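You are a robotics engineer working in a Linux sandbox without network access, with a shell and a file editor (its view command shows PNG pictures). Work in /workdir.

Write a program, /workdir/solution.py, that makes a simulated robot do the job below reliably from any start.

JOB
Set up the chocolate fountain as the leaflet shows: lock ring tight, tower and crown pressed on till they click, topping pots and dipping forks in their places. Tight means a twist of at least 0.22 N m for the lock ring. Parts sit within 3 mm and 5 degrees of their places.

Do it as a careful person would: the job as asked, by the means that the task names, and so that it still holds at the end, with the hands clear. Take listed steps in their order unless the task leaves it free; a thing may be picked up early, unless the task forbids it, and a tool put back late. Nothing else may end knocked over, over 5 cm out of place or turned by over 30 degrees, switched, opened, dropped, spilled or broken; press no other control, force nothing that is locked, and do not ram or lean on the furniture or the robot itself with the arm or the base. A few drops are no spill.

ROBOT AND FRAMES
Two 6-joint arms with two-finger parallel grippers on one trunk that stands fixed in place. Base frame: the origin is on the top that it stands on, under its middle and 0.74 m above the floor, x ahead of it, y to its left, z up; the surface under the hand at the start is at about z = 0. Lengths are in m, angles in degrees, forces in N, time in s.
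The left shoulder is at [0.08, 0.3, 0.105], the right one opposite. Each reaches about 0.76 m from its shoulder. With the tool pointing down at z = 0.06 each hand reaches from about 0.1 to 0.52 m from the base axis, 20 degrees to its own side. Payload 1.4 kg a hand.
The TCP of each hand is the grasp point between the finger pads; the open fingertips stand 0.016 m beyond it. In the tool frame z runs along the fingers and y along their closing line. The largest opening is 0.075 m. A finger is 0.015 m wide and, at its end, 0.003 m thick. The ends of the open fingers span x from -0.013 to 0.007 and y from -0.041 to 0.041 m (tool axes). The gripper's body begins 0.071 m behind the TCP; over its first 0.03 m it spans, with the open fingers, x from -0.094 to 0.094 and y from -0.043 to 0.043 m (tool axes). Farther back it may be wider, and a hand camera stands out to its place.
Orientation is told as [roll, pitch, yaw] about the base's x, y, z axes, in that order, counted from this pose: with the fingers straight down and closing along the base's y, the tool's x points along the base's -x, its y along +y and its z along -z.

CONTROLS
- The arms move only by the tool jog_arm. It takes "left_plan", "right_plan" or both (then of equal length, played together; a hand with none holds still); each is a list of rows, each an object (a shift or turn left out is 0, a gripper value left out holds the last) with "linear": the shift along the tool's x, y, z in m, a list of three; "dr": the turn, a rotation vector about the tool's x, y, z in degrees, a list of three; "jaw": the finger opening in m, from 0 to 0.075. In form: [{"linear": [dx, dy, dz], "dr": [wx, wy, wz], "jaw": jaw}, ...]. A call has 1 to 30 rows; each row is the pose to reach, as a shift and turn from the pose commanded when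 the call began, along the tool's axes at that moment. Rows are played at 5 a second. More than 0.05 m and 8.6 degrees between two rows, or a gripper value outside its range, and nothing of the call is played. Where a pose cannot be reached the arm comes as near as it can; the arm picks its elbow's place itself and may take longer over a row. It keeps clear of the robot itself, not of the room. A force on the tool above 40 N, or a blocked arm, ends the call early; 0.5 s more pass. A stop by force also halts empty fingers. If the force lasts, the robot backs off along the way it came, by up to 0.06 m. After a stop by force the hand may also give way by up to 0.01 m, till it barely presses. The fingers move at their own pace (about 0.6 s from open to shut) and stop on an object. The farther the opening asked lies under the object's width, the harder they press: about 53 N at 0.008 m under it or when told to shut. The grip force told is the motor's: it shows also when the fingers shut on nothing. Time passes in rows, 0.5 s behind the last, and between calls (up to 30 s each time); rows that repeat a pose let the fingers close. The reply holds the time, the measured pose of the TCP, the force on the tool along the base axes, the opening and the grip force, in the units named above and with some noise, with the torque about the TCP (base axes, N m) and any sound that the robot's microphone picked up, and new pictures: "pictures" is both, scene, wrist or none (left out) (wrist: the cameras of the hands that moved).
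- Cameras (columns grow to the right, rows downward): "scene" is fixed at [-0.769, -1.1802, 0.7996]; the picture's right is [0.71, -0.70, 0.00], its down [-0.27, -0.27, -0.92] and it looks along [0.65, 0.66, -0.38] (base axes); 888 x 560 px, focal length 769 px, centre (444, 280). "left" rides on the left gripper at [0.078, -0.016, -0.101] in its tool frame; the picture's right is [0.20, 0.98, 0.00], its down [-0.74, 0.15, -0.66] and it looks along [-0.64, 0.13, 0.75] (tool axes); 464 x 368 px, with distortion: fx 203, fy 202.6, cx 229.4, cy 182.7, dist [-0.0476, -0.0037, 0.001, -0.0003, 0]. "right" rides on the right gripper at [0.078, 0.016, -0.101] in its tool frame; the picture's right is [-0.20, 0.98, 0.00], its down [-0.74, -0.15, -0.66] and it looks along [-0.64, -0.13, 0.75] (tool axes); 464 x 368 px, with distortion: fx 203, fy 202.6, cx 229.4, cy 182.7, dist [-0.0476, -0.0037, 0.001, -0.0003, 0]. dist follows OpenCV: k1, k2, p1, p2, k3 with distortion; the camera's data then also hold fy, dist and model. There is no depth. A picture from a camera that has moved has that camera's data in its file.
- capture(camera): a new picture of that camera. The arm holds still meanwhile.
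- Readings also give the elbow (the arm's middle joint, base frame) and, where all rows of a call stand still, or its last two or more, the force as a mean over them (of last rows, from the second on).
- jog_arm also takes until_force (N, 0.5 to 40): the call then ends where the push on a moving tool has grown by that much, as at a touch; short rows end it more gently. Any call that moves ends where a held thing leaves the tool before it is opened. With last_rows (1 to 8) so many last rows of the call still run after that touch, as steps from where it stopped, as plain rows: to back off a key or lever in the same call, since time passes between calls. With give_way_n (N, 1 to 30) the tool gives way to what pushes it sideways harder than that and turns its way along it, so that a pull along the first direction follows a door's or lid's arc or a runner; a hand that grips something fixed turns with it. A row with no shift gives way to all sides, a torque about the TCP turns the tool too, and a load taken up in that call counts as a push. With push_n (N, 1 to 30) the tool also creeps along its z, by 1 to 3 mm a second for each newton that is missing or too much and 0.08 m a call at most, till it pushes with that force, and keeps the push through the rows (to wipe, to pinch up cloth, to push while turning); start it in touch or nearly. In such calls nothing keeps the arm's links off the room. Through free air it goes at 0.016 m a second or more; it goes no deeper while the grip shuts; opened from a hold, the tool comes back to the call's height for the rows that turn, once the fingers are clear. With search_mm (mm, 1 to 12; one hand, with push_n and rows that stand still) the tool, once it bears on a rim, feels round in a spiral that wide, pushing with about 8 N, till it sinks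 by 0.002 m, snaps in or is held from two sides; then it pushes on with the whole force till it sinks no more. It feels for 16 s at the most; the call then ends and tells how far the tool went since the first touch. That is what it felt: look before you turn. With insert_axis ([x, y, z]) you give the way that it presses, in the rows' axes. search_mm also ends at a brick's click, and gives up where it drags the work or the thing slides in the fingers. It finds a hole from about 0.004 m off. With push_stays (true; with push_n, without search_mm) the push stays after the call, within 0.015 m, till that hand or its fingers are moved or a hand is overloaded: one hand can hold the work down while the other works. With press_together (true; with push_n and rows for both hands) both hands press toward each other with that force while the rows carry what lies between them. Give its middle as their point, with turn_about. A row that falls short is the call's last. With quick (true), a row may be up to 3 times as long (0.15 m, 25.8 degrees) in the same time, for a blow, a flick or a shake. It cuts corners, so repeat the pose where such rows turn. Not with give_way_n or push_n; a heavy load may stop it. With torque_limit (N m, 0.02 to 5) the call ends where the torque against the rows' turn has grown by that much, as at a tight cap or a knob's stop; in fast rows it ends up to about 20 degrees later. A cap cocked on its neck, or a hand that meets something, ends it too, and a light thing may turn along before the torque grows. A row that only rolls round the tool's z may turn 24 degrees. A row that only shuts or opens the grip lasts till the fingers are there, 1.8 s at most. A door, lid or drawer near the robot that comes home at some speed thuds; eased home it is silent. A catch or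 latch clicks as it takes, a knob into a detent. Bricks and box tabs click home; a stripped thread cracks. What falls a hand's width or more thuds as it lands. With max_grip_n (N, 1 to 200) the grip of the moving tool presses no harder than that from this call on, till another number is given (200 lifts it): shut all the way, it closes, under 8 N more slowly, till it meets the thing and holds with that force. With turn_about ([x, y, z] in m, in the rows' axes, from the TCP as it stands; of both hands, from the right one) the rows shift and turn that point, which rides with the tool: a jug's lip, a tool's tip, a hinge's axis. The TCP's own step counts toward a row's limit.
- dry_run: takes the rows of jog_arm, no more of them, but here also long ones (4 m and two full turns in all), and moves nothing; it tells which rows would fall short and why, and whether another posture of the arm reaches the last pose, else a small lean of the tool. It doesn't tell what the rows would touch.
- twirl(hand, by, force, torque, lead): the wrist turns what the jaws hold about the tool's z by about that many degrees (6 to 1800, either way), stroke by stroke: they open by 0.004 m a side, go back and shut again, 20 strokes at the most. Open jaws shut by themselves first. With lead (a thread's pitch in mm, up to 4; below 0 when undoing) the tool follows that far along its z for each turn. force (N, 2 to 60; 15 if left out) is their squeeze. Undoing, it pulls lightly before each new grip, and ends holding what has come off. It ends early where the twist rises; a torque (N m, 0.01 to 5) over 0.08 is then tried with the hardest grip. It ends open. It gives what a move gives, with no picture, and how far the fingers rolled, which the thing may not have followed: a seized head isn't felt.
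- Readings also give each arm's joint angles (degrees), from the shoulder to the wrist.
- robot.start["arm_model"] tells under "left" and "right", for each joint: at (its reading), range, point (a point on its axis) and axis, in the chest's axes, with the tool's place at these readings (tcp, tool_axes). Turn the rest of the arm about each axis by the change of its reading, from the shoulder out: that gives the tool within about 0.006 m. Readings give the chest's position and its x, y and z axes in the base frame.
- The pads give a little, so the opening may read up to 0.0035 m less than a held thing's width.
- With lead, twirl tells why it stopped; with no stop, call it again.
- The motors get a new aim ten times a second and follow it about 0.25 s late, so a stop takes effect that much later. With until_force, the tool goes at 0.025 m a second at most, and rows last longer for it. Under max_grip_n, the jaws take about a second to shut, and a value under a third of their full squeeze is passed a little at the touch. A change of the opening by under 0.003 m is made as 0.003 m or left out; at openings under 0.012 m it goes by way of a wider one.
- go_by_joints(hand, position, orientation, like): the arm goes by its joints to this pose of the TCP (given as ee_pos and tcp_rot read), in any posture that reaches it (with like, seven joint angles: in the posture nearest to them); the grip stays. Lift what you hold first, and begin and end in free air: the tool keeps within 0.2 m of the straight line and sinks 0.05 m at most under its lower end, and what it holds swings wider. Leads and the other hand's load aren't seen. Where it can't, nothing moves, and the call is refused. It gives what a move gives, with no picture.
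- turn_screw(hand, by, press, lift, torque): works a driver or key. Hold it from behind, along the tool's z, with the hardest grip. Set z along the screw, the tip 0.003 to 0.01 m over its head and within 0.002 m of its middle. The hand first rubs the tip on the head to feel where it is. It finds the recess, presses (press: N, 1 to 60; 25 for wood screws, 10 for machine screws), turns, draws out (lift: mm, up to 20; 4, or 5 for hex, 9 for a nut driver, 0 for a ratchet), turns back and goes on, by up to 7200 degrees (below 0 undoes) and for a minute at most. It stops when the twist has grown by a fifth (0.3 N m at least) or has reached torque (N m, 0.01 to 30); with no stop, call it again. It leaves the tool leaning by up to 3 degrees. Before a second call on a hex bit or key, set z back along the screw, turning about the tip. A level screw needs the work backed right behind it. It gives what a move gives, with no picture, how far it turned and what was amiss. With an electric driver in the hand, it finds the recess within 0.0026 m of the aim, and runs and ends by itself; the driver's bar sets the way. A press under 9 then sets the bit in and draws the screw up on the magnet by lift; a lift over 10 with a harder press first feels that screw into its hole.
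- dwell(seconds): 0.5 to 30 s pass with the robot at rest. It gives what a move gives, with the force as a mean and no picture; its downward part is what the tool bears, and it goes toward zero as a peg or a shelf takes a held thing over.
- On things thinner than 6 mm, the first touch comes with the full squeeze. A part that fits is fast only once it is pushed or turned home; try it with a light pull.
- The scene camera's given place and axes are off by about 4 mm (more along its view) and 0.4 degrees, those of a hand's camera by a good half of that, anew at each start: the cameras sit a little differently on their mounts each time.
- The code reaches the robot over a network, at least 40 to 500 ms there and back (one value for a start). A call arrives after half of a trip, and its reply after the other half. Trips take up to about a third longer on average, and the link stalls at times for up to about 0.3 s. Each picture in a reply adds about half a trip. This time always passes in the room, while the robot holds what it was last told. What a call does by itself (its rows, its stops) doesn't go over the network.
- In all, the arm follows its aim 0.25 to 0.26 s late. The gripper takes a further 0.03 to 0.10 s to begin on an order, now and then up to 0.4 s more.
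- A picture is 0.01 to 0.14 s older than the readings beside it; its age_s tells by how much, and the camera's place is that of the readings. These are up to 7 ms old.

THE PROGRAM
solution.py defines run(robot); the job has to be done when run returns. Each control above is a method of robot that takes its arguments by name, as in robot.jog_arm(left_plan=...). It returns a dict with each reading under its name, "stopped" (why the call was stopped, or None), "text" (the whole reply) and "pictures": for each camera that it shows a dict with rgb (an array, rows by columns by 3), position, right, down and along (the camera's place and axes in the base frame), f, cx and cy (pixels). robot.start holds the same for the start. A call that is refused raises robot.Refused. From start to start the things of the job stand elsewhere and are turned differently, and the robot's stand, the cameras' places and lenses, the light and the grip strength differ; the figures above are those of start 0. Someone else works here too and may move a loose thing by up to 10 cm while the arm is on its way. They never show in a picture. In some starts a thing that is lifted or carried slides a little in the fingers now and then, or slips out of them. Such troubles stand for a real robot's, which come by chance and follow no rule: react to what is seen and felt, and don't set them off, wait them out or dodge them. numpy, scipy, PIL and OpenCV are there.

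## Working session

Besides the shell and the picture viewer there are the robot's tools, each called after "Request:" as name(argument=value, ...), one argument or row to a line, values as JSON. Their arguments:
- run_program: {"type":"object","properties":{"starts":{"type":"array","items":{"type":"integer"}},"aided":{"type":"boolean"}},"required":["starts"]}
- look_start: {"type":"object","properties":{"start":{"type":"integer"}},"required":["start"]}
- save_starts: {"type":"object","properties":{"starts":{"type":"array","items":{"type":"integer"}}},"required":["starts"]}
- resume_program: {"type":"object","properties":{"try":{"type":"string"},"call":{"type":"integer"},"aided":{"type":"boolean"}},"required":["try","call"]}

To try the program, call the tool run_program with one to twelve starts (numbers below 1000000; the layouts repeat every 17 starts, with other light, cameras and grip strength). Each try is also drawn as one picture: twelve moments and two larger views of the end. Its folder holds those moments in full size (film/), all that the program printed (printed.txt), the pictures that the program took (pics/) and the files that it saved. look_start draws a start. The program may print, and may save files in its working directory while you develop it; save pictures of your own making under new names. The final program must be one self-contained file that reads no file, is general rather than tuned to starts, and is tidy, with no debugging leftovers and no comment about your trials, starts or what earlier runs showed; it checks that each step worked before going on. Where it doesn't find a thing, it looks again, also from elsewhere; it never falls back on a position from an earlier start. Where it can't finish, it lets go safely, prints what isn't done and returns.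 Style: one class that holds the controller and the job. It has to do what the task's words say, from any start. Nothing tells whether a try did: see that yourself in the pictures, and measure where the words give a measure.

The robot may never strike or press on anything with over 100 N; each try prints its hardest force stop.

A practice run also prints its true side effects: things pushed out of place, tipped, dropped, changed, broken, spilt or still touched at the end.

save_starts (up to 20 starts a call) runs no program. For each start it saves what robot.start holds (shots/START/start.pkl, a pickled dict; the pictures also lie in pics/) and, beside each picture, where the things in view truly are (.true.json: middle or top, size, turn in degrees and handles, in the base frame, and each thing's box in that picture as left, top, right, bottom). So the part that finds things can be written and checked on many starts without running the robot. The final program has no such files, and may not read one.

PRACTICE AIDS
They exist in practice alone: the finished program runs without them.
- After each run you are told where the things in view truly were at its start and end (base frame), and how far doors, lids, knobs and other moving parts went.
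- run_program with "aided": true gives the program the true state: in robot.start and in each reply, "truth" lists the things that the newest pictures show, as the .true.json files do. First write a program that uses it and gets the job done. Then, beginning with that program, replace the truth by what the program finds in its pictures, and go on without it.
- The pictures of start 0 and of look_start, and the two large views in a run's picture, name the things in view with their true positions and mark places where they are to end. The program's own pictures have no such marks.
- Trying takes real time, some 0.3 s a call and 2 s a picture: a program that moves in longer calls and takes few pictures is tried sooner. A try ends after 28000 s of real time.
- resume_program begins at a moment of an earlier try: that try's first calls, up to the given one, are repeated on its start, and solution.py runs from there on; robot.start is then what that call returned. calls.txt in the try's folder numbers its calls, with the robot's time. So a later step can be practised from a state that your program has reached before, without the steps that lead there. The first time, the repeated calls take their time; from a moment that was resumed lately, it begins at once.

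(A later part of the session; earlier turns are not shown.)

```bash
cd /workdir && cat src/a_head.py src/b_shapes.py src/d_init.py src/z_run.py
```

```text
"""Sets up the chocolate fountain in the leaflet's order.

Lengths are in mm, angles in degrees and poses are 4 x 4 matrices. Every thing
has a shape model whose edges are fitted to the hand cameras' pictures. One
Kalman filter turns these fits into the things' poses and the arms' errors.
"""
from collections import Counter
from itertools import chain
from types import SimpleNamespace

import cv2
import numpy as np
from scipy.spatial.transform import Rotation

SIDE = {'left': 1, 'right': -1}
OTHER = {'left': 'right', 'right': 'left'}
UPPER_ARM, FOREARM, ELBOW_BEND, WRIST = 264.0, 252.24, 13.76, 74.0
TCP = (44.0, 0.0, 166.4)
JOINT_LOW = np.array([-148, -88, 26, -88, 2, -118])
JOINT_HIGH = np.array([173, 118, 175, 88, 178, 118])
GIVE = np.array([0.75, 0.78, 0.75, 2, 4, 6])  # degrees per N m
MAST = ((50, 0, 0), (-120, 0, 550))
OPEN = 75.0
BOARD = 8.0
BOARD_HALF = (170, 430)
PEG = (65, -135, 0)  # where the auger stands on the board
FAR = 75
EASY = 11
LIFT = 45.0
PITCH = 2.0
TIGHT = 0.5
PARKED = np.array([-15, -35, 85, 70, 90, 0.0])

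# An arm's errors in the filter: joint offsets, sag of four joints per N m, the
# foot's pose, the camera's pose, and what is left over at the present posture.
OFFSETS, SAG, FOOT, MOUNT, REST = (slice(0, 6), slice(6, 10), slice(10, 16),
                                   slice(16, 22), slice(22, 28))
ARM_MEAN = np.r_[np.zeros(6), 0.05, 0.1, 0.35, 1.0, np.zeros(18)]
ARM_SPREAD = np.r_[0.7, 1, 1, 3, 3, 3, 0.06, 0.12, 0.3, 0.5, 6, 4, 3, 0.5, 0.7, 0.3,
                   2, 2, 2, 0.3, 0.3, 0.3, 0.6, 0.6, 0.6, 0.15, 0.15, 0.15]
SCALE_SPREAD = 0.6  # per cent, of how large a thing looks

# A finger in slices along the tool's z: z, least x, thickness.
FINGER = ((16, -7, 3), (8, -13, 4.5), (0, -20, 6), (-10, -31, 8.5), (-20, -42, 12),
          (-33, -60, 17), (-45, -100, 22), (-58, -100, 25), (-70, -48, 25))
FINGER_EDGE = 6.0

# Round bodies are closed (radius, height) outlines: up the outside, down the inside.
HOUSING = [(0, 9), (67.6, 9), (60.2, 64.9), (56.4, 69.2), (7.06, 69.2), (7.06, 87), (2.9, 87),
           (2.9, 100), (0.8, 103), (0, 103)]
SEAT = [(29, 9), (29, 17), (25.9, 17), (25.9, 9)]
HOLE = [(11.3, 44.6), (11.3, 44.9), (5.7, 44.9), (5.7, 44.6)]
BASIN = [(8.7, 0), (59, 0), (65.6, 2), (70.3, 5.8), (73.3, 11.3), (77.8, 28.8), (81.6, 29.6), (81.6, 30),
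         (76.3, 30), (71, 11.5), (68.5, 7), (64.5, 4.2), (59, 3.2), (8.7, 3.2)]
RING = [(8.5, 0), (23.5, 0), (23.5, 13), (12.6, 13), (13.1, 17), (11.6, 22), (8.5, 22)]
AUGER = [(0, 0), (6.3, 0), (6.3, 13.5), (4.5, 13.5), (4.5, 106), (6.3, 106), (6.3, 121), (4, 124), (0, 124)]
TOWER = [(14.2, 0), (23, 0), (23, 34.8), (20.5, 34.8), (20.5, 64.9), (18, 64.9), (18, 94.8), (15.5, 94.8),
         (15.5, 120), (13.2, 120)]
LARGE = [(58, 0), (57.2, 5.5), (53.8, 10), (48.3, 13.9), (39, 17.1), (23.7, 18.8), (23.7, 29),
         (20.9, 29), (20.9, 17)]
MEDIUM = [(47, 0), (46, 5.8), (43.6, 9.3), (39.6, 12.5), (33, 15.5), (21.1, 16.7), (21.1, 27),
          (18.4, 27), (18.4, 15)]
SMALL = [(36, 0), (35.3, 5.4), (33.7, 8.4), (30.3, 11.7), (26.1, 13.2), (18.6, 14.5), (18.6, 25),
         (15.9, 25), (15.9, 13)]
CROWN = [(16.2, 0), (18.6, 0), (18.6, 11.5), (25, 20.8), (24.7, 21), (16.4, 11.4), (12.1, 11.4),
         (12.1, 8), (16.2, 8)]
POT = [(0, 0), (22.9, 0), (23.5, 32), (21.3, 32), (21.3, 24.5), (0, 24.5)]
FORK = [(0, 0), (1.6, 0), (1.6, 64), (3.8, 64), (5.9, 69.7), (6, 101.7), (3.9, 105), (0, 105)]

SEATS = {'white pot': (-122.4, 34.2), 'pink pot': (-122.4, -34.2)}
HOLES = {'yellow fork': (125.4, 40), 'teal fork': (125.4, 0), 'red fork': (125.4, -40)}
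SOUGHT = ['basin', 'auger', 'large tier', 'medium tier', 'small tier', 'lock ring', 'pink pot', *HOLES,
          'tower', 'crown', 'white pot']
STACKED = ['large tier', 'medium tier', 'small tier', 'crown']
# Things that can lie on their sides: the lean of the axis, and the height of its middle.
LYING = {'tower': (94.8, 20.9), 'auger': (90, 12.2), **dict.fromkeys(HOLES, (86.4, 4.9))}
SHAPES = {
    'base': dict(outline=HOUSING, colour='pink',
                 extras=[(SEAT, at) for at in SEATS.values()] + [(HOLE, at) for at in HOLES.values()],
                 boxes=[((-160, -72, 0), (160, 72, 9), 20), ((108.4, -58, 9), (142.4, 58, 44.6), 0)]),
    'basin': dict(outline=BASIN, colour='pale'),
    'lock ring': dict(outline=RING, colour='dark'),
    'auger': dict(outline=AUGER, colour='pale', helix=(12.05, 15, 106, 17.6)),
    'tower': dict(outline=TOWER, colour='pale'),
    'large tier': dict(outline=LARGE, colour='pale'),
    'medium tier': dict(outline=MEDIUM, colour='pale'),
    'small tier': dict(outline=SMALL, colour='pale'),
    'crown': dict(outline=CROWN, colour='pale'),
    'white pot': dict(outline=POT, colour='pale'),
    'pink pot': dict(outline=POT, colour='pink'),
    'yellow fork': dict(outline=FORK, colour='yellow', prongs=21),
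    'teal fork': dict(outline=FORK, colour='teal', prongs=21),
    'red fork': dict(outline=FORK, colour='red', prongs=21),
}


class Fountain:
    """The controller and the job."""

    def __init__(self, robot):
        self.robot = robot
        self.reading = dict(robot.start)
        self.random = np.random.default_rng(0)
        self.model = {name: self.build(**shape) for name, shape in SHAPES.items()}
        self.aim = {hand: self.read_pose(hand) for hand in SIDE}
        self.mount = {hand: inverse(self.aim[hand]) @ self.told_camera(robot.start['pictures'][hand])
                      for hand in SIDE}
        self.jaw = dict.fromkeys(SIDE, OPEN)
        self.lag = {hand: np.zeros(6) for hand in SIDE}
        self.give = {hand: np.zeros(6) for hand in SIDE}
        self.anchor, self.bearer, self.last_seen, self.hold, self.tries = {}, {}, {}, {}, Counter()
        self.board, self.board_doubt = np.array([345.0, 30, 0]), 50.0
        self.wood = dict.fromkeys(SIDE, np.float32([0.21, -0.32]))
        self.sounds, self.detour, self.witness, self.taken_from = '', False, None, None
        self.slot, size = {}, 0
        for name in [*SIDE, *SHAPES]:
            count = len(ARM_MEAN) if name in SIDE else 6
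            self.slot[name], size = np.arange(size, size + count), size + count
        self.scale = {name: size + index for index, name in enumerate(SHAPES)}
        self.state = np.zeros(size + len(SHAPES))
        self.spread = np.diag(np.r_[np.zeros(size + 1), np.full(len(SHAPES) - 1, SCALE_SPREAD ** 2)])
        self.posture = {hand: self.joints(hand) for hand in SIDE}
        for hand in SIDE:
            self.state[self.slot[hand]] = ARM_MEAN
            self.reset(self.slot[hand], np.diag(ARM_SPREAD ** 2))

    # ---- Kinematics ----

    def read_pose(self, hand):
        """The tool's pose as the motors tell it."""
        roll, pitch, yaw = self.reading[hand + '_tcp_rot']
        place = 1000 * np.array(self.reading[hand + '_ee_pos'])
        return shift(*place) @ turn('z', yaw) @ turn('y', pitch) @ turn('x', roll) @ turn('y', 180)

    def opening(self, hand):
        return 1000 * self.reading[hand + '_finger_gap']

    def joints(self, hand):
        return self.told_joints(hand, self.read_pose(hand))

    @staticmethod
    def chain(hand, q, foot=np.eye(4)):
        """The frames of the shoulder, the elbow, the two wrist joints and the tool."""
        side = SIDE[hand]
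        q = np.moveaxis(np.asarray(q, float), -1, 0)
        shoulder = shift(60, 300 * side, 105) @ foot @ turn('z', -side * q[0]) @ shift(20, 0, 0)
        elbow = shoulder @ turn('y', q[1]) @ shift(0, 0, UPPER_ARM)
        wrist = elbow @ turn('y', q[2] - ELBOW_BEND) @ shift(0, 0, FOREARM)
        swivel = wrist @ turn('y', q[3] + ELBOW_BEND) @ shift(0, 0, WRIST)
        tool = swivel @ turn('x', side * (90 - q[4])) @ turn('z', -side * q[5]) @ shift(*TCP)
        return shoulder, elbow, wrist, swivel, tool

    @staticmethod
    def told_joints(hand, tool):
        """The joint angles at which the motors would tell these tool poses."""
        side = SIDE[hand]
        x, y, z = np.moveaxis((tool @ shift(*np.negative(TCP)))[..., :3, 3] - (60, 300 * side, 105), -1, 0)
        heading = atan(y, x)
        local = turn('z', -heading) @ tool
        pitch = atan(local[..., 0, 2], local[..., 2, 2]) % 360
        swivel = np.degrees(np.arcsin(np.clip(local[..., 1, 2], -1, 1)))
        out, rise = np.hypot(x, y) - 20 - WRIST * sin(pitch), z - WRIST * cos(pitch)
        bend = (out ** 2 + rise ** 2 - UPPER_ARM ** 2 - FOREARM ** 2) / (2 * UPPER_ARM * FOREARM)
        bend = np.degrees(np.arccos(np.clip(bend, -1, 1)))
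        shoulder = atan(out, rise) - atan(FOREARM * sin(bend), UPPER_ARM + FOREARM * cos(bend))
        elbow = bend + ELBOW_BEND
        return np.stack([-side * heading, shoulder, elbow, pitch - shoulder - elbow, 90 + side * swivel,
                         -side * atan(local[..., 1, 0], local[..., 1, 1])], -1)

    def links(self, hand, q, state=None):
        """Where the arm's frames truly are at these readings."""
        errors = (self.state if state is None else state)[..., self.slot[hand]]
        q = np.asarray(q, float)
        pitch = q[..., 1:4].sum(-1)
        wrist = (0.98 + 0.6 * sin(q[..., 4])) * sin(pitch)
        elbow = wrist + 4.57 * sin(q[..., 1] + q[..., 2] - ELBOW_BEND)
        loads = np.stack([elbow + 7.9 * sin(q[..., 1]), elbow, wrist, 0.6 * cos(pitch) * -cos(q[..., 4])], -1)
        true = q + errors[..., OFFSETS]
        true[..., 1:5] += errors[..., SAG] * loads
        *frames, tool = self.chain(hand, true, twist(errors[..., FOOT]))
        return (*frames, tool @ twist(errors[..., REST]))

    def solve(self, hand, tool):
        """The readings at which the tool truly has these poses."""
        q = self.told_joints(hand, tool)
        for _ in range(3):
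            q = self.told_joints(hand, self.chain(hand, q)[-1] @ inverse(self.links(hand, q)[-1]) @ tool)
        return q

    def joint_room(self, hand, q):
        """How far the joints are from their limits, both as read and truly, and the wrist from above the foot."""
        offsets = self.state[self.slot[hand]][OFFSETS]
        room = np.minimum(q + np.minimum(offsets, 0) - JOINT_LOW, JOINT_HIGH - q - np.maximum(offsets, 0)).min(-1)
        out = sin(np.cumsum(q[..., 1:4], -1) - (0, ELBOW_BEND, 0)) @ (UPPER_ARM, FOREARM, WRIST)
        return np.minimum(room, out / 4)

    # ---- Shape models ----

    @staticmethod
    def build(outline, colour, extras=(), boxes=(), helix=None, prongs=0):
        """A thing's edges, its surfaces and its distance fields. Prongs aren't round, so they give no edges."""
        curves, normals, cones, sides, fields = [], [], [], [], []
        for body, (x, y) in [(outline, (0, 0)), *extras]:
            corners = np.array(body, float)
            steps = np.roll(corners, -1, 0) - corners
            ways = steps / norm(steps)[:, None]
            for (r, z), (dr, dz), way, before in zip(corners, steps, ways, np.roll(ways, 1, 0)):
                if r > 2:
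                    around = np.linspace(0, 360, int(6.3 * r))
                    curves.append(np.c_[x + r * cos(around), y + r * sin(around), z + 0 * around])
                    faces = np.array([way, before if way @ before > cos(38) else -way])
                    normals.append(carry(turn('z', around[1:]), np.c_[faces[:, 1], (0, 0), -faces[:, 0]]))
                if r + dr / 2 > 0:
                    cones.append((x, y, r, z, dr, dz or 0.01))
                if dz > 1.5:
                    shares = np.arange(1, np.hypot(dr, dz) - 0.5) / np.hypot(dr, dz)
                    sides += [(x, y, r + dr * s, z + dz * s, dr / dz) for s in shares]
            solid = np.zeros((2 * int(corners[:, 1].max() + 2 * FAR), 2 * int(corners[:, 0].max() + FAR)), np.uint8)
            cv2.fillPoly(solid, [np.int32(np.round(2 * (corners + (0, FAR))))], 1)
            if body is outline:
                z, r = np.argwhere(solid).T / 2 - [[FAR], [0]]
                picks = np.searchsorted(np.cumsum(r), np.linspace(0, r.sum(), 42)[1:-1])
                around = 137.5 * np.arange(40)
                spots = np.c_[r[picks] * cos(around), r[picks] * sin(around), z[picks]]
            if helix:
                solid[2 * (FAR + helix[1]):2 * (FAR + helix[2]), :int(2 * helix[0])] = 1
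            fields.append(((x, y), cv2.distanceTransform(1 - solid, cv2.DIST_L2, 5) / 2 - 3.0 * solid))
        for (x0, y0, z0), (x1, y1, z1), trim in boxes:
            lines = [((x0 + trim, y, z1), (x1 - trim, y, z1)) for y in (y0, y1)]
            lines += [((x, y0 + trim, z1), (x, y1 - trim, z1)) for x in (x0, x1)]
            lines += [((x, y, z0), (x, y, z1)) for x in (x0, x1) for y in (y0, y1) if not trim]
            curves += [np.linspace(a, b, int(norm(np.subtract(b, a)) / 2)) for a, b in lines]
        if helix:
            r, low, high, pitch = helix
            z = np.arange(low, high, pitch / 6.3 / r)
            curves.append(np.c_[r * cos(360 * z / pitch), r * sin(360 * z / pitch), z])
        points = np.vstack([(c[1:] + c[:-1]) / 2 for c in curves])
        tangents = np.vstack([np.diff(c, axis=0) for c in curves])
        normals = np.vstack(normals)
        normals = np.vstack([normals, np.zeros((len(points) - len(normals), 2, 3))])
        radius, height = np.max(outline, 0)
        middle = np.array([0, 0, height / 2])
        return SimpleNamespace(points=points, tangents=tangents / norm(tangents)[:, None], normals=normals,
                               cones=np.array(cones), sides=np.array(sides), boxes=[box[:2] for box in boxes],
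                               helix=helix, prongs=prongs, fields=fields, spots=spots, colour=colour, radius=radius,
                               height=height, middle=middle, extent=norm(points - middle).max() + 5)

    def gap(self, name, points):
        """The distance of points in a thing's frame from that thing, exact up to FAR."""
        model, gaps = self.model[name], []
        for (x, y), field in model.fields:
            row = np.clip(2 * (points[:, 2] + FAR) + 0.5, 0, field.shape[0] - 1)
            column = np.clip(2 * np.hypot(points[:, 0] - x, points[:, 1] - y) + 0.5, 0, field.shape[1] - 1)
            gaps.append(field[row.astype(int), column.astype(int)])
        gaps += [norm(points - np.clip(points, low, high)) for low, high in model.boxes]
        return np.min(gaps, 0)

    def hides(self, name, points, eye):
        """Which points the thing hides from the eye, all in the thing's frame."""
        model = self.model[name]
        length = norm(eye - points)
        ray = (eye - points) / length[:, None]
        x, y, r, z, dr, dz = model.cones.T
        px, py, pz = points[:, :1] - x, points[:, 1:2] - y, points[:, 2:] - z
        wide, widening = r + pz * dr / dz, ray[:, 2:] * dr / dz
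        a = ray[:, :1] ** 2 + ray[:, 1:2] ** 2 - widening ** 2 + 1e-12
        b = px * ray[:, :1] + py * ray[:, 1:2] - wide * widening
        square = b * b - a * (px * px + py * py - wide * wide)
        hidden = np.zeros(len(points), bool)
        for sign in (-1, 1):
            far = (sign * np.sqrt(np.maximum(square, 0)) - b) / a
            share = (pz + far * ray[:, 2:]) / dz
            hidden |= ((square > 0) & (far > 1.5) & (far < length[:, None]) & (share > 0) & (share < 1)).any(1)
        for low, high in model.boxes:
            one, other = (np.add(low, 0.4) - points) / (ray + 1e-9), (np.add(high, -0.4) - points) / (ray + 1e-9)
            enters, leaves = np.minimum(one, other).max(1), np.maximum(one, other).min(1)
            hidden |= (enters < leaves) & (leaves > 0) & (enters < length)
        if model.helix:
            r, low, high, pitch = model.helix
            path = points[:, None] + np.linspace(1.5, 45, 30)[:, None] * ray[:, None]
            phase = np.floor(path[..., 2] / pitch - np.unwrap(np.arctan2(path[..., 1], path[..., 0])) / (2 * np.pi))
            within = (norm(path[..., :2]) < r) & (path[..., 2] > low) & (path[..., 2] < high)
            hidden |= (within[:, 1:] & (np.diff(phase) != 0)).any(1)
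        return hidden

    def edges(self, name, seen, camera=None):
        """Points and tangents of the edges that show when the thing is at `seen` before a camera.

        Given the camera's pose, edges behind other things are left out too.
        """
        model = self.model[name]
        eye = inverse(seen)[:3, 3]
        stride = max(1, round(norm(eye - model.middle) / 160))
        x, y, r, z, slope = model.sides[::stride].T
        grazing = (r + slope * (eye[2] - z)) / (np.hypot(eye[0] - x, eye[1] - y) + 1e-9)
        facing = (model.normals[::stride] * (eye - model.points[::stride])[:, None]).sum(-1)
        rim = facing.prod(1) <= 0
        points, tangents = [model.points[::stride][rim]], [model.tangents[::stride][rim]]
        for sign in (-1, 1):
            at = atan(eye[1] - y, eye[0] - x) + sign * np.degrees(np.arccos(np.clip(grazing, -1, 1)))
            points.append(np.c_[x + r * cos(at), y + r * sin(at), z][abs(grazing) < 0.98])
            tangents.append(np.c_[slope * cos(at), slope * sin(at), np.ones(len(z))][abs(grazing) < 0.98])
        points, tangents = np.vstack(points), np.vstack(tangents)
        shows = np.flatnonzero(~self.hides(name, points, eye) & (points[:, 2] >= model.prongs))
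        local = carry(seen, points[shows])
        cells = np.floor(80 * local[:, :2] / np.maximum(local[:, 2:], 1)) @ (1, 100000)
        shows = shows[np.sort(np.unique(cells, return_index=True)[1])]
        points, tangents = points[shows], tangents[shows]
        for other in self.anchor if camera is not None else ():
            into = inverse(self.pose(other)) @ camera
            near = to_segment(self.model[other].middle, into[:3, 3], carry(into @ seen, model.middle[None])[0])
            if other != name and near < model.extent + self.model[other].extent:
                shows = ~self.hides(other, carry(into @ seen, points), into[:3, 3])
                points, tangents = points[shows], tangents[shows]
        return points, tangents


def run(robot):
    Fountain(robot).work()
```

```bash
cd /workdir && cat src/e_vision.py src/g_find.py | head -c 29000
```

```text
    # ---- Pictures ----

    @staticmethod
    def told_camera(picture):
        pose = shift(*(1000 * np.array(picture['position'])))
        axes = np.column_stack([picture['right'], picture['down'], picture['along']])
        pose[:3, :3] = Rotation.from_matrix(axes).as_matrix()
        return pose

    @staticmethod
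    def project(view, points):
        """The pixels of points in the camera's frame."""
        lens = view.lens
        depth = np.maximum(points[..., 2], 1.0)
        x, y = points[..., 0] / depth, points[..., 1] / depth
        k1, k2, p1, p2, k3 = lens['dist']
        square = np.minimum(x * x + y * y, 3.0)
        scale = 1 + square * (k1 + square * (k2 + square * k3))
        return np.stack([lens['f'] * (x * scale + 2 * p1 * x * y + p2 * (square + 2 * x * x)) + lens['cx'],
                         lens['fy'] * (y * scale + 2 * p2 * x * y + p1 * (square + 2 * y * y)) + lens['cy']], -1)

    @staticmethod
    def pick_pixels(image, pixels, *layer):
        """An image's values at these pixels; outside it, those at its border."""
        columns = np.clip(pixels[..., 0] + 0.5, 0, image.shape[1] - 1).astype(int)
        rows = np.clip(pixels[..., 1] + 0.5, 0, image.shape[0] - 1).astype(int)
        return image[(rows, columns, *layer)]

    def uncovered(self, view, tool, gap):
        """The part of a picture that a hand at this pose before the camera doesn't cover."""
        covered = np.ones(view.lens['rgb'].shape[:2], np.uint8)
        covered[3:-3, 3:-3] = 0
        pieces = [[(x, side * y, z) for z, back, thick in pair for x in (back, FINGER_EDGE)
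                   for y in (gap / 2, gap / 2 + thick)] for pair in zip(FINGER, FINGER[1:]) for side in (-1, 1)]
        pieces.append([(x, y, z) for x in (-94, 8) for y in (-45, 45) for z in (-62, -160)])
        for piece in pieces:
            pixels = self.project(view, carry(tool, np.array(piece, float)))
            cv2.fillConvexPoly(covered, cv2.convexHull(np.int32(pixels)), 1)
        return cv2.dilate(covered, np.ones((7, 7), np.uint8)) == 0

    def look(self, hand):
        """Takes a picture with a hand's camera."""
        picture = self.robot.capture(camera=hand)['pictures'][hand]
        view = SimpleNamespace(hand=hand, q=self.joints(hand), lens=picture, maps={},
                               mount=inverse(self.read_pose(hand)) @ self.told_camera(picture),
                               image=cv2.GaussianBlur(picture['rgb'].astype(np.float32), (0, 0), 0.7))
        view.free = self.uncovered(view, inverse(view.mount), self.opening(hand))
        if hand == self.witness:
            other = OTHER[hand]
            view.free &= self.uncovered(view, inverse(self.camera(view)) @ self.pose(other), self.opening(other))
        self.loosen(hand, np.exp(-norm(view.q - self.posture[hand]) / 25))
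        self.posture[hand] = view.q
        return view

    def camera(self, view, state=None):
        """Where the camera truly was when it took a picture."""
        state = self.state if state is None else state
        error = twist(state[..., self.slot[view.hand][MOUNT]])
        return self.links(view.hand, view.q, state)[-1] @ view.mount @ error

    @staticmethod
    def edge_map(view, blur):
        """How clearly, in per cent, an edge of each of eight directions passes near each pixel."""
        if blur not in view.maps:
            across, down = cv2.Sobel(view.image, -1, 1, 0) / 8, cv2.Sobel(view.image, -1, 0, 1) / 8
            layers = []
            for angle in np.arange(8) * 22.5:
                strength = norm(across * cos(angle) + down * sin(angle))
                strength = np.maximum(strength - 1.5 * norm(down * cos(angle) - across * sin(angle)) - 1, 0)
                strength = np.float32(view.free * strength / (strength + 4))
                near = cv2.GaussianBlur(cv2.dilate(strength, np.ones((2 * blur - 1,) * 2)), (0, 0), 0.6 * blur)
                layers.append(np.int8(np.round(100 * (near - 0.7 * cv2.blur(near, (31, 31)))) * view.free))
            view.maps[blur] = np.stack(layers, -1)
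        return view.maps[blur]

    @staticmethod
    def hues(rgb):
        """How much more red and how much more blue than green there is, as logarithms."""
        return np.log((rgb[..., ::2] + 4) / (rgb[..., 1:2] + 4))

    def colour_map(self, view, colour):
        """How well each pixel fits a colour, from 0 to 1; the board's wood serves as the reference."""
        if colour not in view.maps:
            red, blue = np.moveaxis(self.hues(view.image) - self.wood[view.hand], -1, 0)
            light = np.log((view.image[..., 1] + 4) / np.median(view.image[view.free, 1] + 4))
            ramp = lambda value, no, yes: np.clip((value - no) / (yes - no), 0, 1)
            fits = {'wood': lambda: ramp(np.hypot(red, blue), 0.2, 0.1),
                    'pink': lambda: ramp(red, 0.0, 0.15) * ramp(blue, 0.12, 0.24),
                    'red': lambda: ramp(red, 0.4, 0.65),
                    'teal': lambda: ramp(red, -0.35, -0.55),
                    'yellow': lambda: ramp(blue, -0.3, -0.55) * ramp(red, 0.35, 0.2),
                    'pale': lambda: ramp(blue - red, 0.06, 0.16) * ramp(abs(red + 0.12), 0.25, 0.15),
                    'dark': lambda: ramp(light, -0.4, -0.7)}
            view.maps[colour] = np.float16(fits[colour]() * view.free)
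        return view.maps[colour]

    def tint(self, view, name, seen):
        """The share of a thing's body that has its colour in the picture."""
        model = self.model[name]
        pixels = self.project(view, carry(seen, model.spots))
        fits = self.pick_pixels(self.colour_map(view, model.colour), pixels).sum(-1, dtype=float)
        return fits / (self.pick_pixels(view.free, pixels).sum(-1) + 2)

    def contrast(self, view, name, seen):
        """How much more of its colour there is on a thing than just round it."""
        model = self.model[name]
        outline = cv2.convexHull(np.int32(self.project(view, carry(seen, model.points))))
        body = cv2.fillConvexPoly(np.zeros(view.free.shape, np.uint8), outline, 1)
        halo = view.free & (cv2.dilate(body, np.ones((9, 9))) > cv2.dilate(body, np.ones((3, 3))))
        around = self.colour_map(view, model.colour)[halo].sum(dtype=float) / (halo.sum() + 1)
        return self.tint(view, name, seen) - around

    def score(self, view, name, seen, guesses, blur, camera=None):
        """How well the picture bears out each of many poses before the camera, all near `seen`."""
        points, tangents = self.edges(name, seen, camera)
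        stride = max(1, len(points) // 120)
        points, tangents = points[::stride], tangents[::stride]
        pixels = self.project(view, carry(guesses, points))
        along = self.project(view, carry(seen, points + 0.1 * tangents)) - self.project(view, carry(seen, points))
        direction = np.round(atan(along[:, 0], -along[:, 1]) / 22.5).astype(int) % 8
        found = self.pick_pixels(self.edge_map(view, blur), pixels, direction)
        return found.sum(-1, dtype=float) / 100 / (len(points) + 5) + 0.15 * self.tint(view, name, guesses)

    def match(self, view, seen, points, tangents, reach):
        """Seeks each edge point in the picture, across the edge and up to `reach` pixels away."""
        pixels = self.project(view, carry(seen, points))
        shows = self.pick_pixels(view.free, pixels)
        points, pixels = points[shows], pixels[shows]
        if not len(points):
            return points, pixels, np.zeros(0), np.zeros(0, bool)
        along = self.project(view, carry(seen, points + 0.1 * tangents[shows])) - pixels
        along /= norm(along)[:, None] + 1e-9
        across = np.c_[-along[:, 1], along[:, 0]]
        steps = np.arange(-reach - 1, reach + 1.01, 0.5)
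        lines = [np.float32(pixels[:, None] + steps[:, None] * across[:, None] + k * along[:, None])
                 for k in (-1, 0, 1)]
        lines = np.array([cv2.remap(view.image, line, None, cv2.INTER_LINEAR) for line in lines])
        profile = lines.mean(0)
        rise = norm(profile[:, 2:] - profile[:, :-2])
        aslant = norm(lines[2] - lines[0])[:, 2:-2] / 2
        peak = (rise[:, 1:-1] >= rise[:, 2:]) & (rise[:, 1:-1] > rise[:, :-2]) & (rise[:, 1:-1] > 2 * aslant)
        merit = peak * np.sqrt(rise[:, 1:-1]) * np.exp(-0.5 * (steps[2:-2] / (0.6 * reach)) ** 2)
        rows, best = np.arange(len(points)), merit.argmax(1) + 1
        before, top, after = (rise[rows, best + k] for k in (-1, 0, 1))
        offset = steps[best + 1] + 0.25 * (before - after) / np.minimum(before - 2 * top + after, -1e-6)
        found = (merit.max(1) > 0) & (top > 2.5)
        return points, across, np.where(found, offset, 0), found

    def refine(self, view, name, seen, expected, doubt, camera=None, reaches=(4, 3, 2, 1.5, 1.5)):
        """Fits a thing's edges to the picture, starting at `seen` and drawn toward `expected`."""
        pull = np.linalg.inv(doubt + 1e-6 * np.eye(6))
        nudges = twist(np.vstack([np.zeros(6), 0.01 * np.eye(6)]))
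        for reach in reaches:
            points, across, offset, found = self.match(view, seen, *self.edges(name, seen, camera), reach)
            pixels = self.project(view, carry(seen @ nudges, points))
            slopes = ((pixels[1:] - pixels[0]) * across).sum(-1).T / 0.01
            strayed, step = untwist(inverse(expected) @ seen), np.zeros(6)
            for _ in range(3):
                weights = found / (1 + ((offset - slopes @ step) / (0.3 * reach)) ** 2) / 0.7 ** 2
                knows = slopes.T @ (slopes * weights[:, None])
                step = np.linalg.solve(knows + pull, slopes.T @ (weights * offset) - pull @ strayed)
            seen = seen @ twist(step)
        left = offset - slopes @ step
        hits = (found & (abs(left) < 0.7)).sum()
        strayed = untwist(inverse(expected) @ seen)
        return SimpleNamespace(seen=seen, knows=knows, urge=slopes.T @ (weights * left), hits=hits,
                               count=len(points), share=hits / (len(points) + 3), surprise=strayed @ pull @ strayed)

    # ---- The filter ----

    def reset(self, indices, doubt):
        self.spread[indices] = self.spread[:, indices] = 0
        self.spread[np.ix_(indices, indices)] = doubt

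    def loosen(self, hand, kept):
        """Keeps only a share of the arm's left-over error, as after a change of posture."""
        rest = self.slot[hand][REST]
        self.state[rest] *= kept
        self.spread[rest] *= kept
        self.spread[:, rest] *= kept
        self.spread[rest, rest] += (1 - kept ** 2) * ARM_SPREAD[REST] ** 2

    def held(self, hand):
        return next((name for name in self.anchor if self.bearer[name] == hand), None)

    def pose(self, name, state=None):
        """The pose in the room of a thing or a tool."""
        state = self.state if state is None else state
        if name in SIDE:
            return self.links(name, self.joints(name), state)[-1]
        pose = self.anchor[name] @ twist(state[..., self.slot[name]])
        return self.pose(self.bearer[name], state) @ pose if self.bearer[name] else pose

    def middle(self, name):
        return carry(self.pose(name), self.model[name].middle[None])[0]

    def suppose(self, name, pose, spread, bearer=None):
        """Starts a thing's estimate anew, on the board, on the base or in a hand."""
        self.anchor[name] = inverse(self.pose(bearer)) @ pose if bearer else pose
        self.bearer[name] = bearer
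        self.state[self.slot[name]] = 0
        self.reset(self.slot[name], 0)
        self.unsettle(name, spread)

    def unsettle(self, name, spread):
        """Widens the doubt about a thing: along and about the room's axes, or the tool's if it's held."""
        bearer = self.bearer[name]
        frame = self.pose(bearer) @ shift(0, 0, 10) if bearer in SIDE else shift(*self.middle(name))
        frame = inverse(self.pose(name)) @ frame
        slopes = untwist(frame @ twist(0.001 * np.diag(spread)) @ inverse(frame)) / 0.001
        self.spread[np.ix_(self.slot[name], self.slot[name])] += slopes.T @ slopes

    def predict(self, view, name, state):
        """A thing's pose before the camera, and how that changes with the state."""
        used = np.concatenate([self.slot[key] for key in {view.hand, name, self.bearer[name] or name}])
        used = np.append(used, self.scale[name])
        states = np.tile(state, (len(used) + 1, 1))
        states[np.arange(len(used)) + 1, used] += 0.001
        seen = inverse(self.camera(view, states)) @ self.pose(name, states)
        seen[:, :3, 3] *= 1 + states[:, self.scale[name], None] / 100
        slopes = np.zeros((6, len(state)))
        slopes[:, used] = untwist(inverse(seen[0]) @ seen[1:]).T / 0.001
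        return seen[0], slopes

    def locate(self, view, name):
        """The best fit of a thing within the doubt that the filter has of it."""
        expected, slopes = self.predict(view, name, self.state)
        doubt = slopes @ self.spread @ slopes.T + 1e-6 * np.eye(6)
        camera = self.camera(view)
        points = self.edges(name, expected, camera)[0]
        pixels = self.project(view, carry(expected, points))
        if self.pick_pixels(view.free, pixels).sum() < 12:
            return None
        root = np.linalg.cholesky(doubt)
        draws = self.random.normal(size=(1500, 6))
        wander = np.median(norm(self.project(view, carry(expected @ twist(draws[:40] @ root.T), points)) - pixels))
        starts = [expected]
        if wander > 1.5:
            for blur, scatter in ((3, 0), (2, 3.0), (1, 1.5)):
                if scatter:
                    draws = np.repeat(draws[:25], 30, 0)
                    draws += self.random.normal(size=draws.shape) * min(scatter / wander, 0.7)
                else:
                    draws *= 1.4
                merit = self.score(view, name, expected, expected @ twist(draws @ root.T), blur, camera)
                draws = draws[np.argsort(0.002 * norm(draws) ** 2 - merit)]
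            starts += list(expected @ twist(draws[[0, 3, 12]] @ root.T))
        fits = [self.refine(view, name, start, expected, doubt, camera) for start in starts]
        return max(fits, key=lambda fit: fit.share - 0.003 * fit.surprise)

    def absorb(self, view, name, fit):
        """Updates the filter with a fit."""
        soften = np.eye(6) + fit.knows @ np.diag([0.2, 0.2, 0.2, 0.15, 0.15, 0.15]) ** 2
        knows, urge = np.linalg.solve(soften, fit.knows), np.linalg.solve(soften, fit.urge)
        state = self.state
        for _ in range(3):
            seen, slopes = self.predict(view, name, state)
            before = untwist(inverse(fit.seen) @ seen) + slopes @ (self.state - state)
            gain = self.spread @ slopes.T @ np.linalg.inv(np.eye(6) + knows @ slopes @ self.spread @ slopes.T)
            state = self.state + gain @ (urge - knows @ before)
        self.state = state
        self.spread -= gain @ knows @ slopes @ self.spread
        self.spread = (self.spread + self.spread.T) / 2

    def observe(self, view, name, least=0.43):
        """Measures a thing in a picture; tells whether it was there, or None if its place doesn't show."""
        fit = self.locate(view, name)
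        there = fit and bool(fit.share - fit.surprise / 150 >= least and fit.surprise < 35)
        if there:
            self.absorb(view, name, fit)
        return there

    # ---- Finding things ----

    def visit(self, hand, options, cost):
        """Goes to the cheapest reachable row of joints and takes a picture there."""
        for q in options[np.argsort(cost)[:4]]:
            if self.travel(hand, q):
                return self.look(hand)
        return None

    def spot_base(self, view):
        """Seeks the base at each large pink patch of a picture, at any heading."""
        _, _, boxes, middles = cv2.connectedComponentsWithStats(np.uint8(self.colour_map(view, 'pink') > 0.5))
        camera, lens, best = self.camera(view), view.lens, None
        for patch in 1 + np.argsort(-boxes[1:, cv2.CC_STAT_AREA])[:3]:
            ray = camera[:3, :3] @ [*((middles[patch] - (lens['cx'], lens['cy'])) / lens['f']), 1]
            x, y, _ = camera[:3, 3] + ray * (60 - camera[2, 3]) / min(ray[2], -0.1)
            if boxes[patch, cv2.CC_STAT_AREA] < 600 or abs(y) > 330:
                continue
            steps = np.mgrid[-28:29:4, -28:29:4].reshape(2, -1)
            poses = shift(x + steps[0], y + steps[1], BOARD) @ turn('z', np.arange(0, 360, 4.0))[:, None]
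            seen = inverse(camera) @ poses
            merit = np.array([self.score(view, 'base', row[len(row) // 2], row, 3) for row in seen])
            for heading in np.argsort(-merit.max(1))[:5]:
                pose = poses[heading, merit[heading].argmax()]
                self.suppose('base', pose, (30, 30, 0.05, 0.02, 0.02, 5))
                fit = self.locate(view, 'base')
                if fit and (best is None or fit.share > best[0].share):
                    best = fit, pose
        self.anchor.pop('base', None)
        if best is None or best[0].share < 0.45:
            return False
        self.suppose('base', best[1], (30, 30, 0.05, 0.02, 0.02, 5))
        self.absorb(view, 'base', best[0])
        return True

    def find_base(self, hand):
        """Looks for the base from one viewpoint after another."""
        for target in ((240, 10, 50), (240, 100, 50), (240, -80, 50), (330, 10, 50)):
            options = self.viewpoints(hand, target, (300, 380), (0, 35))
            view = self.visit(hand, options, norm(options - self.joints(hand)))
            if view and self.spot_base(view):
                return True
        return False

    def calibrate(self, hand, count=8):
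        """Learns an arm's errors from pictures of the base in widely differing postures; gives these pictures."""
        options = self.viewpoints(hand, self.pose('base')[:3, 3] + (0, 0, 40), (210, 330), (0, 60), 12000)
        chosen, views = [np.argmin(norm(options - self.joints(hand)))], []
        while len(chosen) < count:
            chosen.append(np.argmax(norm((options[:, None] - options[chosen]) * (1, 1, 1, 1, 1, 0.5)).min(1)))
        while chosen:
            index = min(chosen, key=lambda i: norm(options[i] - self.joints(hand)))
            chosen.remove(index)
            view = self.visit(hand, options[[index]], [0])
            if view and self.observe(view, 'base'):
                views.append(view)
        return views

    def sample(self, view, image, points):
        """An image's values where these points of the room are seen, and how much each counts."""
        local = carry(inverse(self.camera(view)), points)
        pixels = self.project(view, local)
        return self.pick_pixels(image, pixels), self.pick_pixels(view.free, pixels) * (300 / norm(local)) ** 4

    def find_board(self, views):
        """Takes the wood's colour from behind the base, and lays the board where the pictures show most of it."""
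        behind = self.pose('base')[:3, 3] + np.mgrid[90:200:10, -200:201:10, 0:1].reshape(3, -1).T
        for hand in SIDE:
            samples = [self.sample(view, view.image, behind) for view in views if view.hand == hand]
            self.wood[hand] = np.median(self.hues(np.vstack([rgb[weight > 0] for rgb, weight in samples])), 0)
        grid = np.moveaxis(np.mgrid[0:800:4, -720:720:4, BOARD:BOARD + 1][..., 0], 0, -1)
        wood, total = 0, 0.05
        for view in views:
            view.maps.clear()
            fits, weight = self.sample(view, self.colour_map(view, 'wood'), grid)
            wood, total = wood + (fits - 0.45) * weight, total + weight
        merit = cv2.blur(wood / total, (BOARD_HALF[1] // 2, BOARD_HALF[0] // 2), borderType=cv2.BORDER_CONSTANT)
        self.board = grid[np.unravel_index(merit.argmax(), merit.shape)] * (1, 1, 0)

    def park(self, hand):
        return norm(self.joints(hand) - PARKED) < 5 or self.travel(hand, PARKED)

    def make_way(self, hand):
        """Parks the other arm."""
        self.witness = None
        return self.park(OTHER[hand])

    def quality(self, view, cameras, points):
        """How poorly each camera pose shows each point, in mm of an upright view's distance."""
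        around = np.array([(0, 0, 0), (18, 0, 0), (-18, 0, 0), (0, 18, 0), (0, -18, 0)])
        local = carry(inverse(cameras), (points + around[:, None]).reshape(-1, 3))
        local = local.reshape(local.shape[:-2] + (5, -1, 3))
        shows = self.pick_pixels(view.free, self.project(view, local)).all(-2)
        above = np.maximum(cameras[..., 2, 3, None] - points[:, 2], 1)
        return np.where(shows, norm(local[..., 0, :, :]) ** 2 / above, np.inf)

    def survey(self, hand, points, most=11):
        """Takes pictures from above till each point shows well in several of them."""
        last = self.look(hand)
        targets = points[self.random.choice(len(points), 30)]
        options = np.vstack([self.viewpoints(hand, target, (170, 300), (0, 45), 500) for target in targets])[:900]
        worth = lambda view, cameras: np.clip((600 - self.quality(view, cameras, points)) / 300, 0, 1)
        shown = np.array([worth(last, camera) for camera in self.links(hand, options)[-1] @ self.mount[hand]])
        wanted, views = np.ones(len(points)), []
        while len(views) < most and len(options) and (shown @ wanted).max() > 0.012 * len(points):
            gain = shown @ wanted
            view = self.visit(hand, options, norm(options - self.joints(hand)) / 1500 - gain / gain.max())
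            if view is None:
                break
            self.observe(view, 'base')
            views.append(view)
            wanted *= 1 - 0.8 * worth(view, self.camera(view))
            fresh = norm(options - view.q) > 15
            options, shown = options[fresh], shown[fresh]
        return views

    def sweep(self, cells):
        """Surveys these cells of the table, low and high, each with the hand on its side."""
        across = cells[:, 1] if len(cells) > 60 else np.full(len(cells), cells[:, 1].mean())
        views = []
        for hand, side in reversed(SIDE.items()):
            own = cells[side * across > 0]
            if len(own) and self.make_way(hand):
                views += self.survey(hand, np.vstack([np.c_[own, np.full(len(own), z)] for z in (20.0, 95.0)]))
        return views

    def cells(self, beyond):
        """The middles of 40 mm cells that cover the board and so much round it."""
        x, y = np.add(BOARD_HALF, beyond)
        return self.board[:2] + np.mgrid[20 - x:x:40, 20 - y:y:40].reshape(2, -1).T

    def best_views(self, views, points, count):
        """For each point, the pictures that show it best: near, steep and clear of the hand."""
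        costs = np.array([self.quality(view, camera, points) for view, camera in views]).T
        return [[views[i] for i in np.argsort(row)[:count] if row[i] < 900] for row in costs]

    def attitudes(self, name, fallen):
        """The ways a thing may rest with its middle over the origin, each with its spread.

        A fallen thing lies on its side if it's tall; a flat one is cocked or sits on something else.
        """
        middle = self.model[name].middle
        if fallen and name in LYING:
            tip, height = LYING[name]
            return [(shift(0, 0, BOARD + height) @ turn('z', heading) @ turn('y', tip) @ shift(*-middle),
                     (4, 4, 1.5, 2, 2, 5)) for heading in range(0, 360, 8)]
        if fallen:
            tilts = [np.eye(4)] + [turn('z', side) @ turn('y', 18) for side in range(0, 360, 60)]
            return [(shift(0, 0, BOARD + 9 + middle[2]) @ tilt @ shift(*-middle), (5, 5, 6, 7, 7, 0.1))
                    for tilt in tilts]
        if name == 'auger':
            return [(shift(0, 0, BOARD) @ turn('z', spin), (3, 3, 0.7, 1, 1, 25)) for spin in range(0, 360, 60)]
        if name in SEATS:
            return [(shift(0, 0, BOARD - 1), (6, 6, 3, 8, 8, 0.1))]
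        if name in HOLES:
            return [(shift(0, 0, BOARD + 5), (3, 3, 0.7, 5, 5, 0.1))]
        return [(shift(0, 0, BOARD), (3, 3, 0.7, 0.5, 0.5, 0.1))]

    def candidates(self, name, views, cells, fallen):
        """The likeliest distinct poses of a thing in these cells."""
        model, attitudes, found = self.model[name], self.attitudes(name, fallen), []
        others = [other for other in self.anchor if self.bearer[other] not in SIDE]
        if fallen and name not in LYING:
            others = ['base']
        taken = [(self.middle(other), self.model[other].radius) for other in others]
        steps = np.mgrid[-18:20:4, -18:20:4, 0:1].reshape(3, -1).T
        centres = np.c_[cells, np.full(len(cells), carry(attitudes[0][0], model.spots)[:, 2].mean())]
        for centre, chosen in zip(centres, self.best_views(views, centres, 4)):
            middles = centre + steps
            room = np.min([self.things_gap(middles, others), self.fixed_gap(middles) + 2 * self.board_doubt,
                           *(norm(middles - at) - 0.7 * radius for at, radius in taken)], 0)
            middles = middles[room > 0.7 * model.radius]
            if not (len(middles) and chosen):
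                continue
            cores = [self.sample(view, self.colour_map(view, model.colour), middles)[0] for view, _ in chosen]
            for attitude, spread in attitudes if np.mean(cores, 0).max() > 0.2 else ():
                poses = shift(middles[:, 0], middles[:, 1], 0) @ attitude
                seen = [inverse(camera) @ poses for _, camera in chosen]
                tint = np.mean([self.tint(view, name, row) for (view, _), row in zip(chosen, seen)], 0)
                if tint.max() > 0.3:
                    best = tint > 0.7 * tint.max()
                    merit = np.mean([self.score(view, name, row[tint.argmax()], row[best], 2)
                                     for (view, _), row in zip(chosen, seen)], 0)
                    found.append((merit.max(), poses[best][merit.argmax()], spread))
        distinct = []
        for _, pose, spread in sorted(found, key=lambda entry: -entry[0])[:200]:
            if all(norm(pose[:3, 3] - other[:3, 3]) > 12 for other, _ in distinct):
                distinct.append((pose, spread))
        return distinct[:4 + len(attitudes) // 8]

    def try_pose(self, name, views, pose, spread):
        """How well the pictures bear out a thing near this pose, and the pose that fits best."""
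        kept = self.state.copy(), self.spread.copy(), dict(self.anchor)
        self.suppose(name, pose, spread)
        merits = []
        for view, _ in self.best_views(views, carry(pose, self.model[name].spots).mean(0)[None], 4)[0]:
            self.loosen(view.hand, 0)
            fit = self.locate(view, name)
            if fit:
                if not merits:
                    self.unsettle(name, (15, 15, 0, 0, 0, 0))
                merits.append(fit.share * min(1, 0.3 + self.tint(view, name, fit.seen))
                              + 0.2 * self.contrast(view, name, fit.seen) - 0.004 * fit.surprise)
                self.absorb(view, name, fit)
        pose = self.pose(name)
        self.state, self.spread, self.anchor = kept
        return sum(merits) / (len(merits) + 0.3), pose

    def adopt(self, name, views, guesses, least, bearer=None):
        """Keeps the guess of a thing's pose that the pictures bear out best, if that is well enough."""
        tries = [(*self.try_pose(name, views, pose, spread), spread) for pose, spread in guesses]
        merit, pose, spread = max(tries, key=lambda entry: entry[0], default=(0, None, None))
        if merit > least:
            self.suppose(name, pose, spread, bearer)
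        return merit > least

    def search(self, name, views, cells):
        """Seeks a thing on the table in these pictures, and keeps it if it's there."""
        for view in views:
            view.maps.clear()
        views = [(view, self.camera(view)) for view in views]
        least = 0.3 if name in HOLES else 0.38
        guesses = self.candidates(name, views, cells, False)
        return (self.adopt(name, views, guesses, least + 0.14)
                or self.adopt(name, views, guesses + self.candidates(name, views, cells, True), least))

    def search_base(self, name):
        """Seeks a thing in its place, or caught above it, straight or cocked."""
        way, middle, place = PLACES[name], self.model[name].middle, self.place(name)
        tilts = [np.eye(4)] + [turn('z', side) @ turn('y', tilt) for side in range(0, 360, 60) for tilt in (14, 30)]
        poses = [place @ shift(*middle) @ up(gate - 5, tilt) @ shift(*-middle) for gate in way.gates for tilt in tilts]
        guesses = [(place, (2, 2, 3, 2, 2, 30)), (self.last_seen[name], (3, 3, 3, 4, 4, 10))]
        hand = 'left' if place[1, 3] > 0 else 'right'
        points = carry(place, middle + np.mgrid[-10:11:20, -10:11:20, 0:way.gates[0]:5].reshape(3, -1).T)
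        views = [(view, self.camera(view)) for view in self.make_way(hand) and self.survey(hand, poin
```

```bash
cd /workdir && cat src/h_plan.py src/j_job.py
```

```text
    # ---- Choosing grips ----

    def place(self, name):
        """The pose that a thing has when it's mounted."""
        return self.pose('base') @ shift(*PLACES[name].at)

    def rate(self, hand, tools, opening, heights):
        """How comfortably the hand moves between two heights over each of these tool poses."""
        q = self.solve(hand, up(np.linspace(*heights, 4)[:, None], tools))
        room = self.joint_room(hand, q).min(0)
        rating = np.minimum(3 * (room - 3), 20)
        able = rating > 0
        if able.any():
            free = self.clearance(hand, q[:, able].reshape(-1, 6), opening, beside=PARKED).reshape(4, -1).min(0)
            rating[able] = np.minimum(rating[able], free)
        rating = rating + 2 * np.minimum(rating - 4, 0) - abs(q[0, :, 4] - 90) / 25 - abs(q[0, :, 5]) / 50
        return np.where(able, rating, -np.inf)

    def best_spin(self, hand, name, pose, grip, heights=(0, LIFT)):
        """The best way round to hold a thing that is at this pose: its rating and the thing's pose."""
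        kept = self.state.copy(), self.spread.copy(), dict(self.anchor), dict(self.bearer)
        self.suppose(name, pose, np.zeros(6))
        poses = pose @ turn('z', np.arange(0, 360, 5.0))
        rating = self.rate(hand, poses @ grip.pose, grip.opening, heights)
        if pose[2, 3] < 40 and norm(pose[:3, 3] - self.place(name)[:3, 3]) > 20:
            eyes = up(20, poses @ grip.pose @ self.mount[hand])[:, :3, 3]
            rating -= np.clip(12 - self.sight(eyes, self.middle(name), name), 0, 12)
        if lean(pose) > 45:
            rating[abs((poses @ grip.pose)[:, 2, 1]) > 0.3] = -np.inf
            rating -= 15 * abs((poses @ grip.pose)[:, 2, 1])
        self.state, self.spread, self.anchor, self.bearer = kept
        return rating.max(), poses[rating.argmax()]

    def sift(self, name, pose, choices, heights=(0, LIFT)):
        """Those choices of a hand and a grip that also do for a thing at this pose, the best first."""
        kept = []
        for choice in choices:
            rating, spun = self.best_spin(choice.hand, name, pose, choice.grip, heights)
            ratings = choice.ratings + [rating]
            if rating > -18:
                kept.append(SimpleNamespace(hand=choice.hand, grip=choice.grip, ratings=ratings,
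                                            spun=choice.spun if choice.ratings else spun,
                                            merit=min(ratings) + sum(ratings) / 10 - choice.grip.cost))
        return sorted(kept, key=lambda choice: -choice.merit)

    def choices(self, name, pose, ways=None, heights=(0, LIFT)):
        """The hands and grips that can hold a thing at this pose, the best first."""
        return self.sift(name, pose, [SimpleNamespace(hand=hand, grip=grip, ratings=[])
                                      for hand in SIDE for grip in ways or GRIPS[name]], heights)

    def stopovers(self, name, holders):
        """Free poses on the board from which a thing gets to its place with ease, each with
        the best of these choices for putting it down there. The awkward ones come last."""
        way, model = PLACES[name], self.model[name]
        final = self.choices(name, self.place(name), heights=(way.end, way.clear))
        enough = min(EASY, final[0].merit - 3) if final else EASY
        final = [choice for choice in final if choice.merit > enough - 2]
        lying = name in HOLES or (name in LYING and lean(self.pose(name)) > 45)
        attitudes = [pose for pose, _ in self.attitudes(name, True)[::4]] if lying else [shift(0, 0, BOARD)]
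        spots = self.board + np.mgrid[-130:131:20, -360:361:20, 0:1].reshape(3, -1).T
        poses = shift(*spots.T)[:, None] @ np.array(attitudes)
        points = carry(poses, model.points[::len(model.points) // 24])
        others = [other for other in self.anchor if other != name]
        room = np.minimum(self.things_gap(points, others), self.fixed_gap(points)).min(2)
        room[(abs(points - self.board)[..., :2] > BOARD_HALF).any((2, 3))] = 0
        home = (350, 80 * SIDE[holders[0].hand], 0)
        merit = np.minimum(room, 45).mean(1) - norm(spots - home) / 15
        left, awkward = (room > 8).any(1), []
        for _ in range(12):
            best = np.argmax(np.where(left, merit, -np.inf))
            options = [(choice, pose) for pose in poses[best, left[best] & (room[best] > 8)]
                       for choice in self.sift(name, pose, holders)[:1]]
            left &= norm(spots - spots[best]) > 45
            for choice, pose in sorted(options, key=lambda option: -option[0].merit):
                if any(onward.merit > enough for onward in self.sift(name, pose, final)):
                    if choice.ratings[-1] > 6:
                        yield choice, pose
                    else:
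                        awkward.append((choice, pose))
        yield from sorted(awkward, key=lambda option: -option[0].merit)

    def plan(self, name):
        """The hand and grip that take a thing to its place, or to a stopover if that is awkward; or None."""
        way = PLACES[name]
        first = self.choices(name, self.pose(name))
        best = self.sift(name, self.place(name), first, (way.end, way.clear))[:1]
        self.detour = False
        if first and not (best and best[0].merit > min(EASY, first[0].merit) - 4):
            for choice, _ in self.stopovers(name, first):
                if not best or choice.merit > best[0].merit + 4:
                    self.detour = True
                    return choice
        return best[0] if best else None

    # ---- The job ----

    def prepare(self):
        """Finds the base, learns the arms' errors on it and seeks the parts; tells whether there is a base."""
        if not any(self.make_way(hand) and self.find_base(hand) for hand in SIDE):
            return False
        self.find_board([view for hand in SIDE if self.make_way(hand) for view in self.calibrate(hand)])
        self.board_doubt = 6.0
        views = self.sweep(self.cells(30))
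        for name in SOUGHT:
            if not self.search(name, views, self.cells(50 if name in SEATS else 10)):
                self.find(name)
        return True

    def seated(self, name):
        """Whether a thing is seen in its place, though perhaps not yet fast."""
        beside, above, tilt = self.miss(name, self.place(name))
        highest, steepest = (10, 9) if name == 'lock ring' else (6, 5.5) if name in PRESSING else (3.5, 5.5)
        return beside < 5 and above < highest and tilt < steepest

    def upright(self, name):
        """Measures a fork in its hole afresh with both cameras; tells whether it leans little enough."""
        self.suppose(name, respin(self.place(name), self.pose(name)), (1.5, 1.5, 0.5, 3, 3, 2), 'base')
        for hand in SIDE:
            view = self.look(hand)
            self.survey_fountain(view, name)
            self.observe(view, name, 0.36)
        self.say('upright', name, self.miss(name, self.place(name)), self.rel(name))
        return self.miss(name, self.place(name))[2] < 3.5 + 0.4 * self.tries[name]

    def advance(self, name):
        """Does whatever a thing needs next; tells whether it's now in its place and fast."""
        fasten = {'lock ring': self.tighten, 'tower': self.press, 'crown': self.press}.get(name)
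        hand = self.bearer[name]
        if hand in SIDE and not self.grasps(hand):
            self.forget(name)
        elif hand in SIDE:
            self.put(name)
        elif not self.seated(name) or name in HOLES and not self.upright(name):
            self.fetch(name)
        elif name in HOLES:
            return True
        elif not fasten or fasten(name):
            self.suppose(name, respin(self.place(name), self.pose(name)), (0.5, 0.5, 1, 0.5, 0.5, 5), 'base')
            return True
        return False

    def attempt(self, step, *args):
        """Runs a step, which fails if a call is refused or if there is nothing to choose from."""
        try:
            return step(*args)
        except (self.robot.Refused, ValueError, LookupError, cv2.error) as trouble:
            print(f'A step ({step.__name__}) failed: {trouble}')
            self.say('CRASH', traceback.format_exc())
            return False

    def install(self, name):
        """Works on a thing till it's in its place and fast; tells whether it is."""
        for _ in range(16):
            if not (name in self.anchor or self.attempt(self.find, name)):
                break
            if self.attempt(self.advance, name):
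                return True
        return False

    def retire(self, hand):
        """Puts down what a hand still holds and takes the hand clear."""
        for _ in range(3):
            if self.held(hand):
                self.put_down(self.held(hand))
        self.park(hand)

    def work(self):
        """Does the job. The forks are gone over again, since they may topple a while after they're let go."""
        undone = [*PLACES, *HOLES, *HOLES]
        if self.attempt(self.prepare):
            while undone and self.install(undone[0]):
                undone.pop(0)
        for hand in SIDE:
            self.attempt(self.retire, hand)
        print('Not done: ' + ', '.join(dict.fromkeys(undone)) if undone else 'The fountain is set up.')
```

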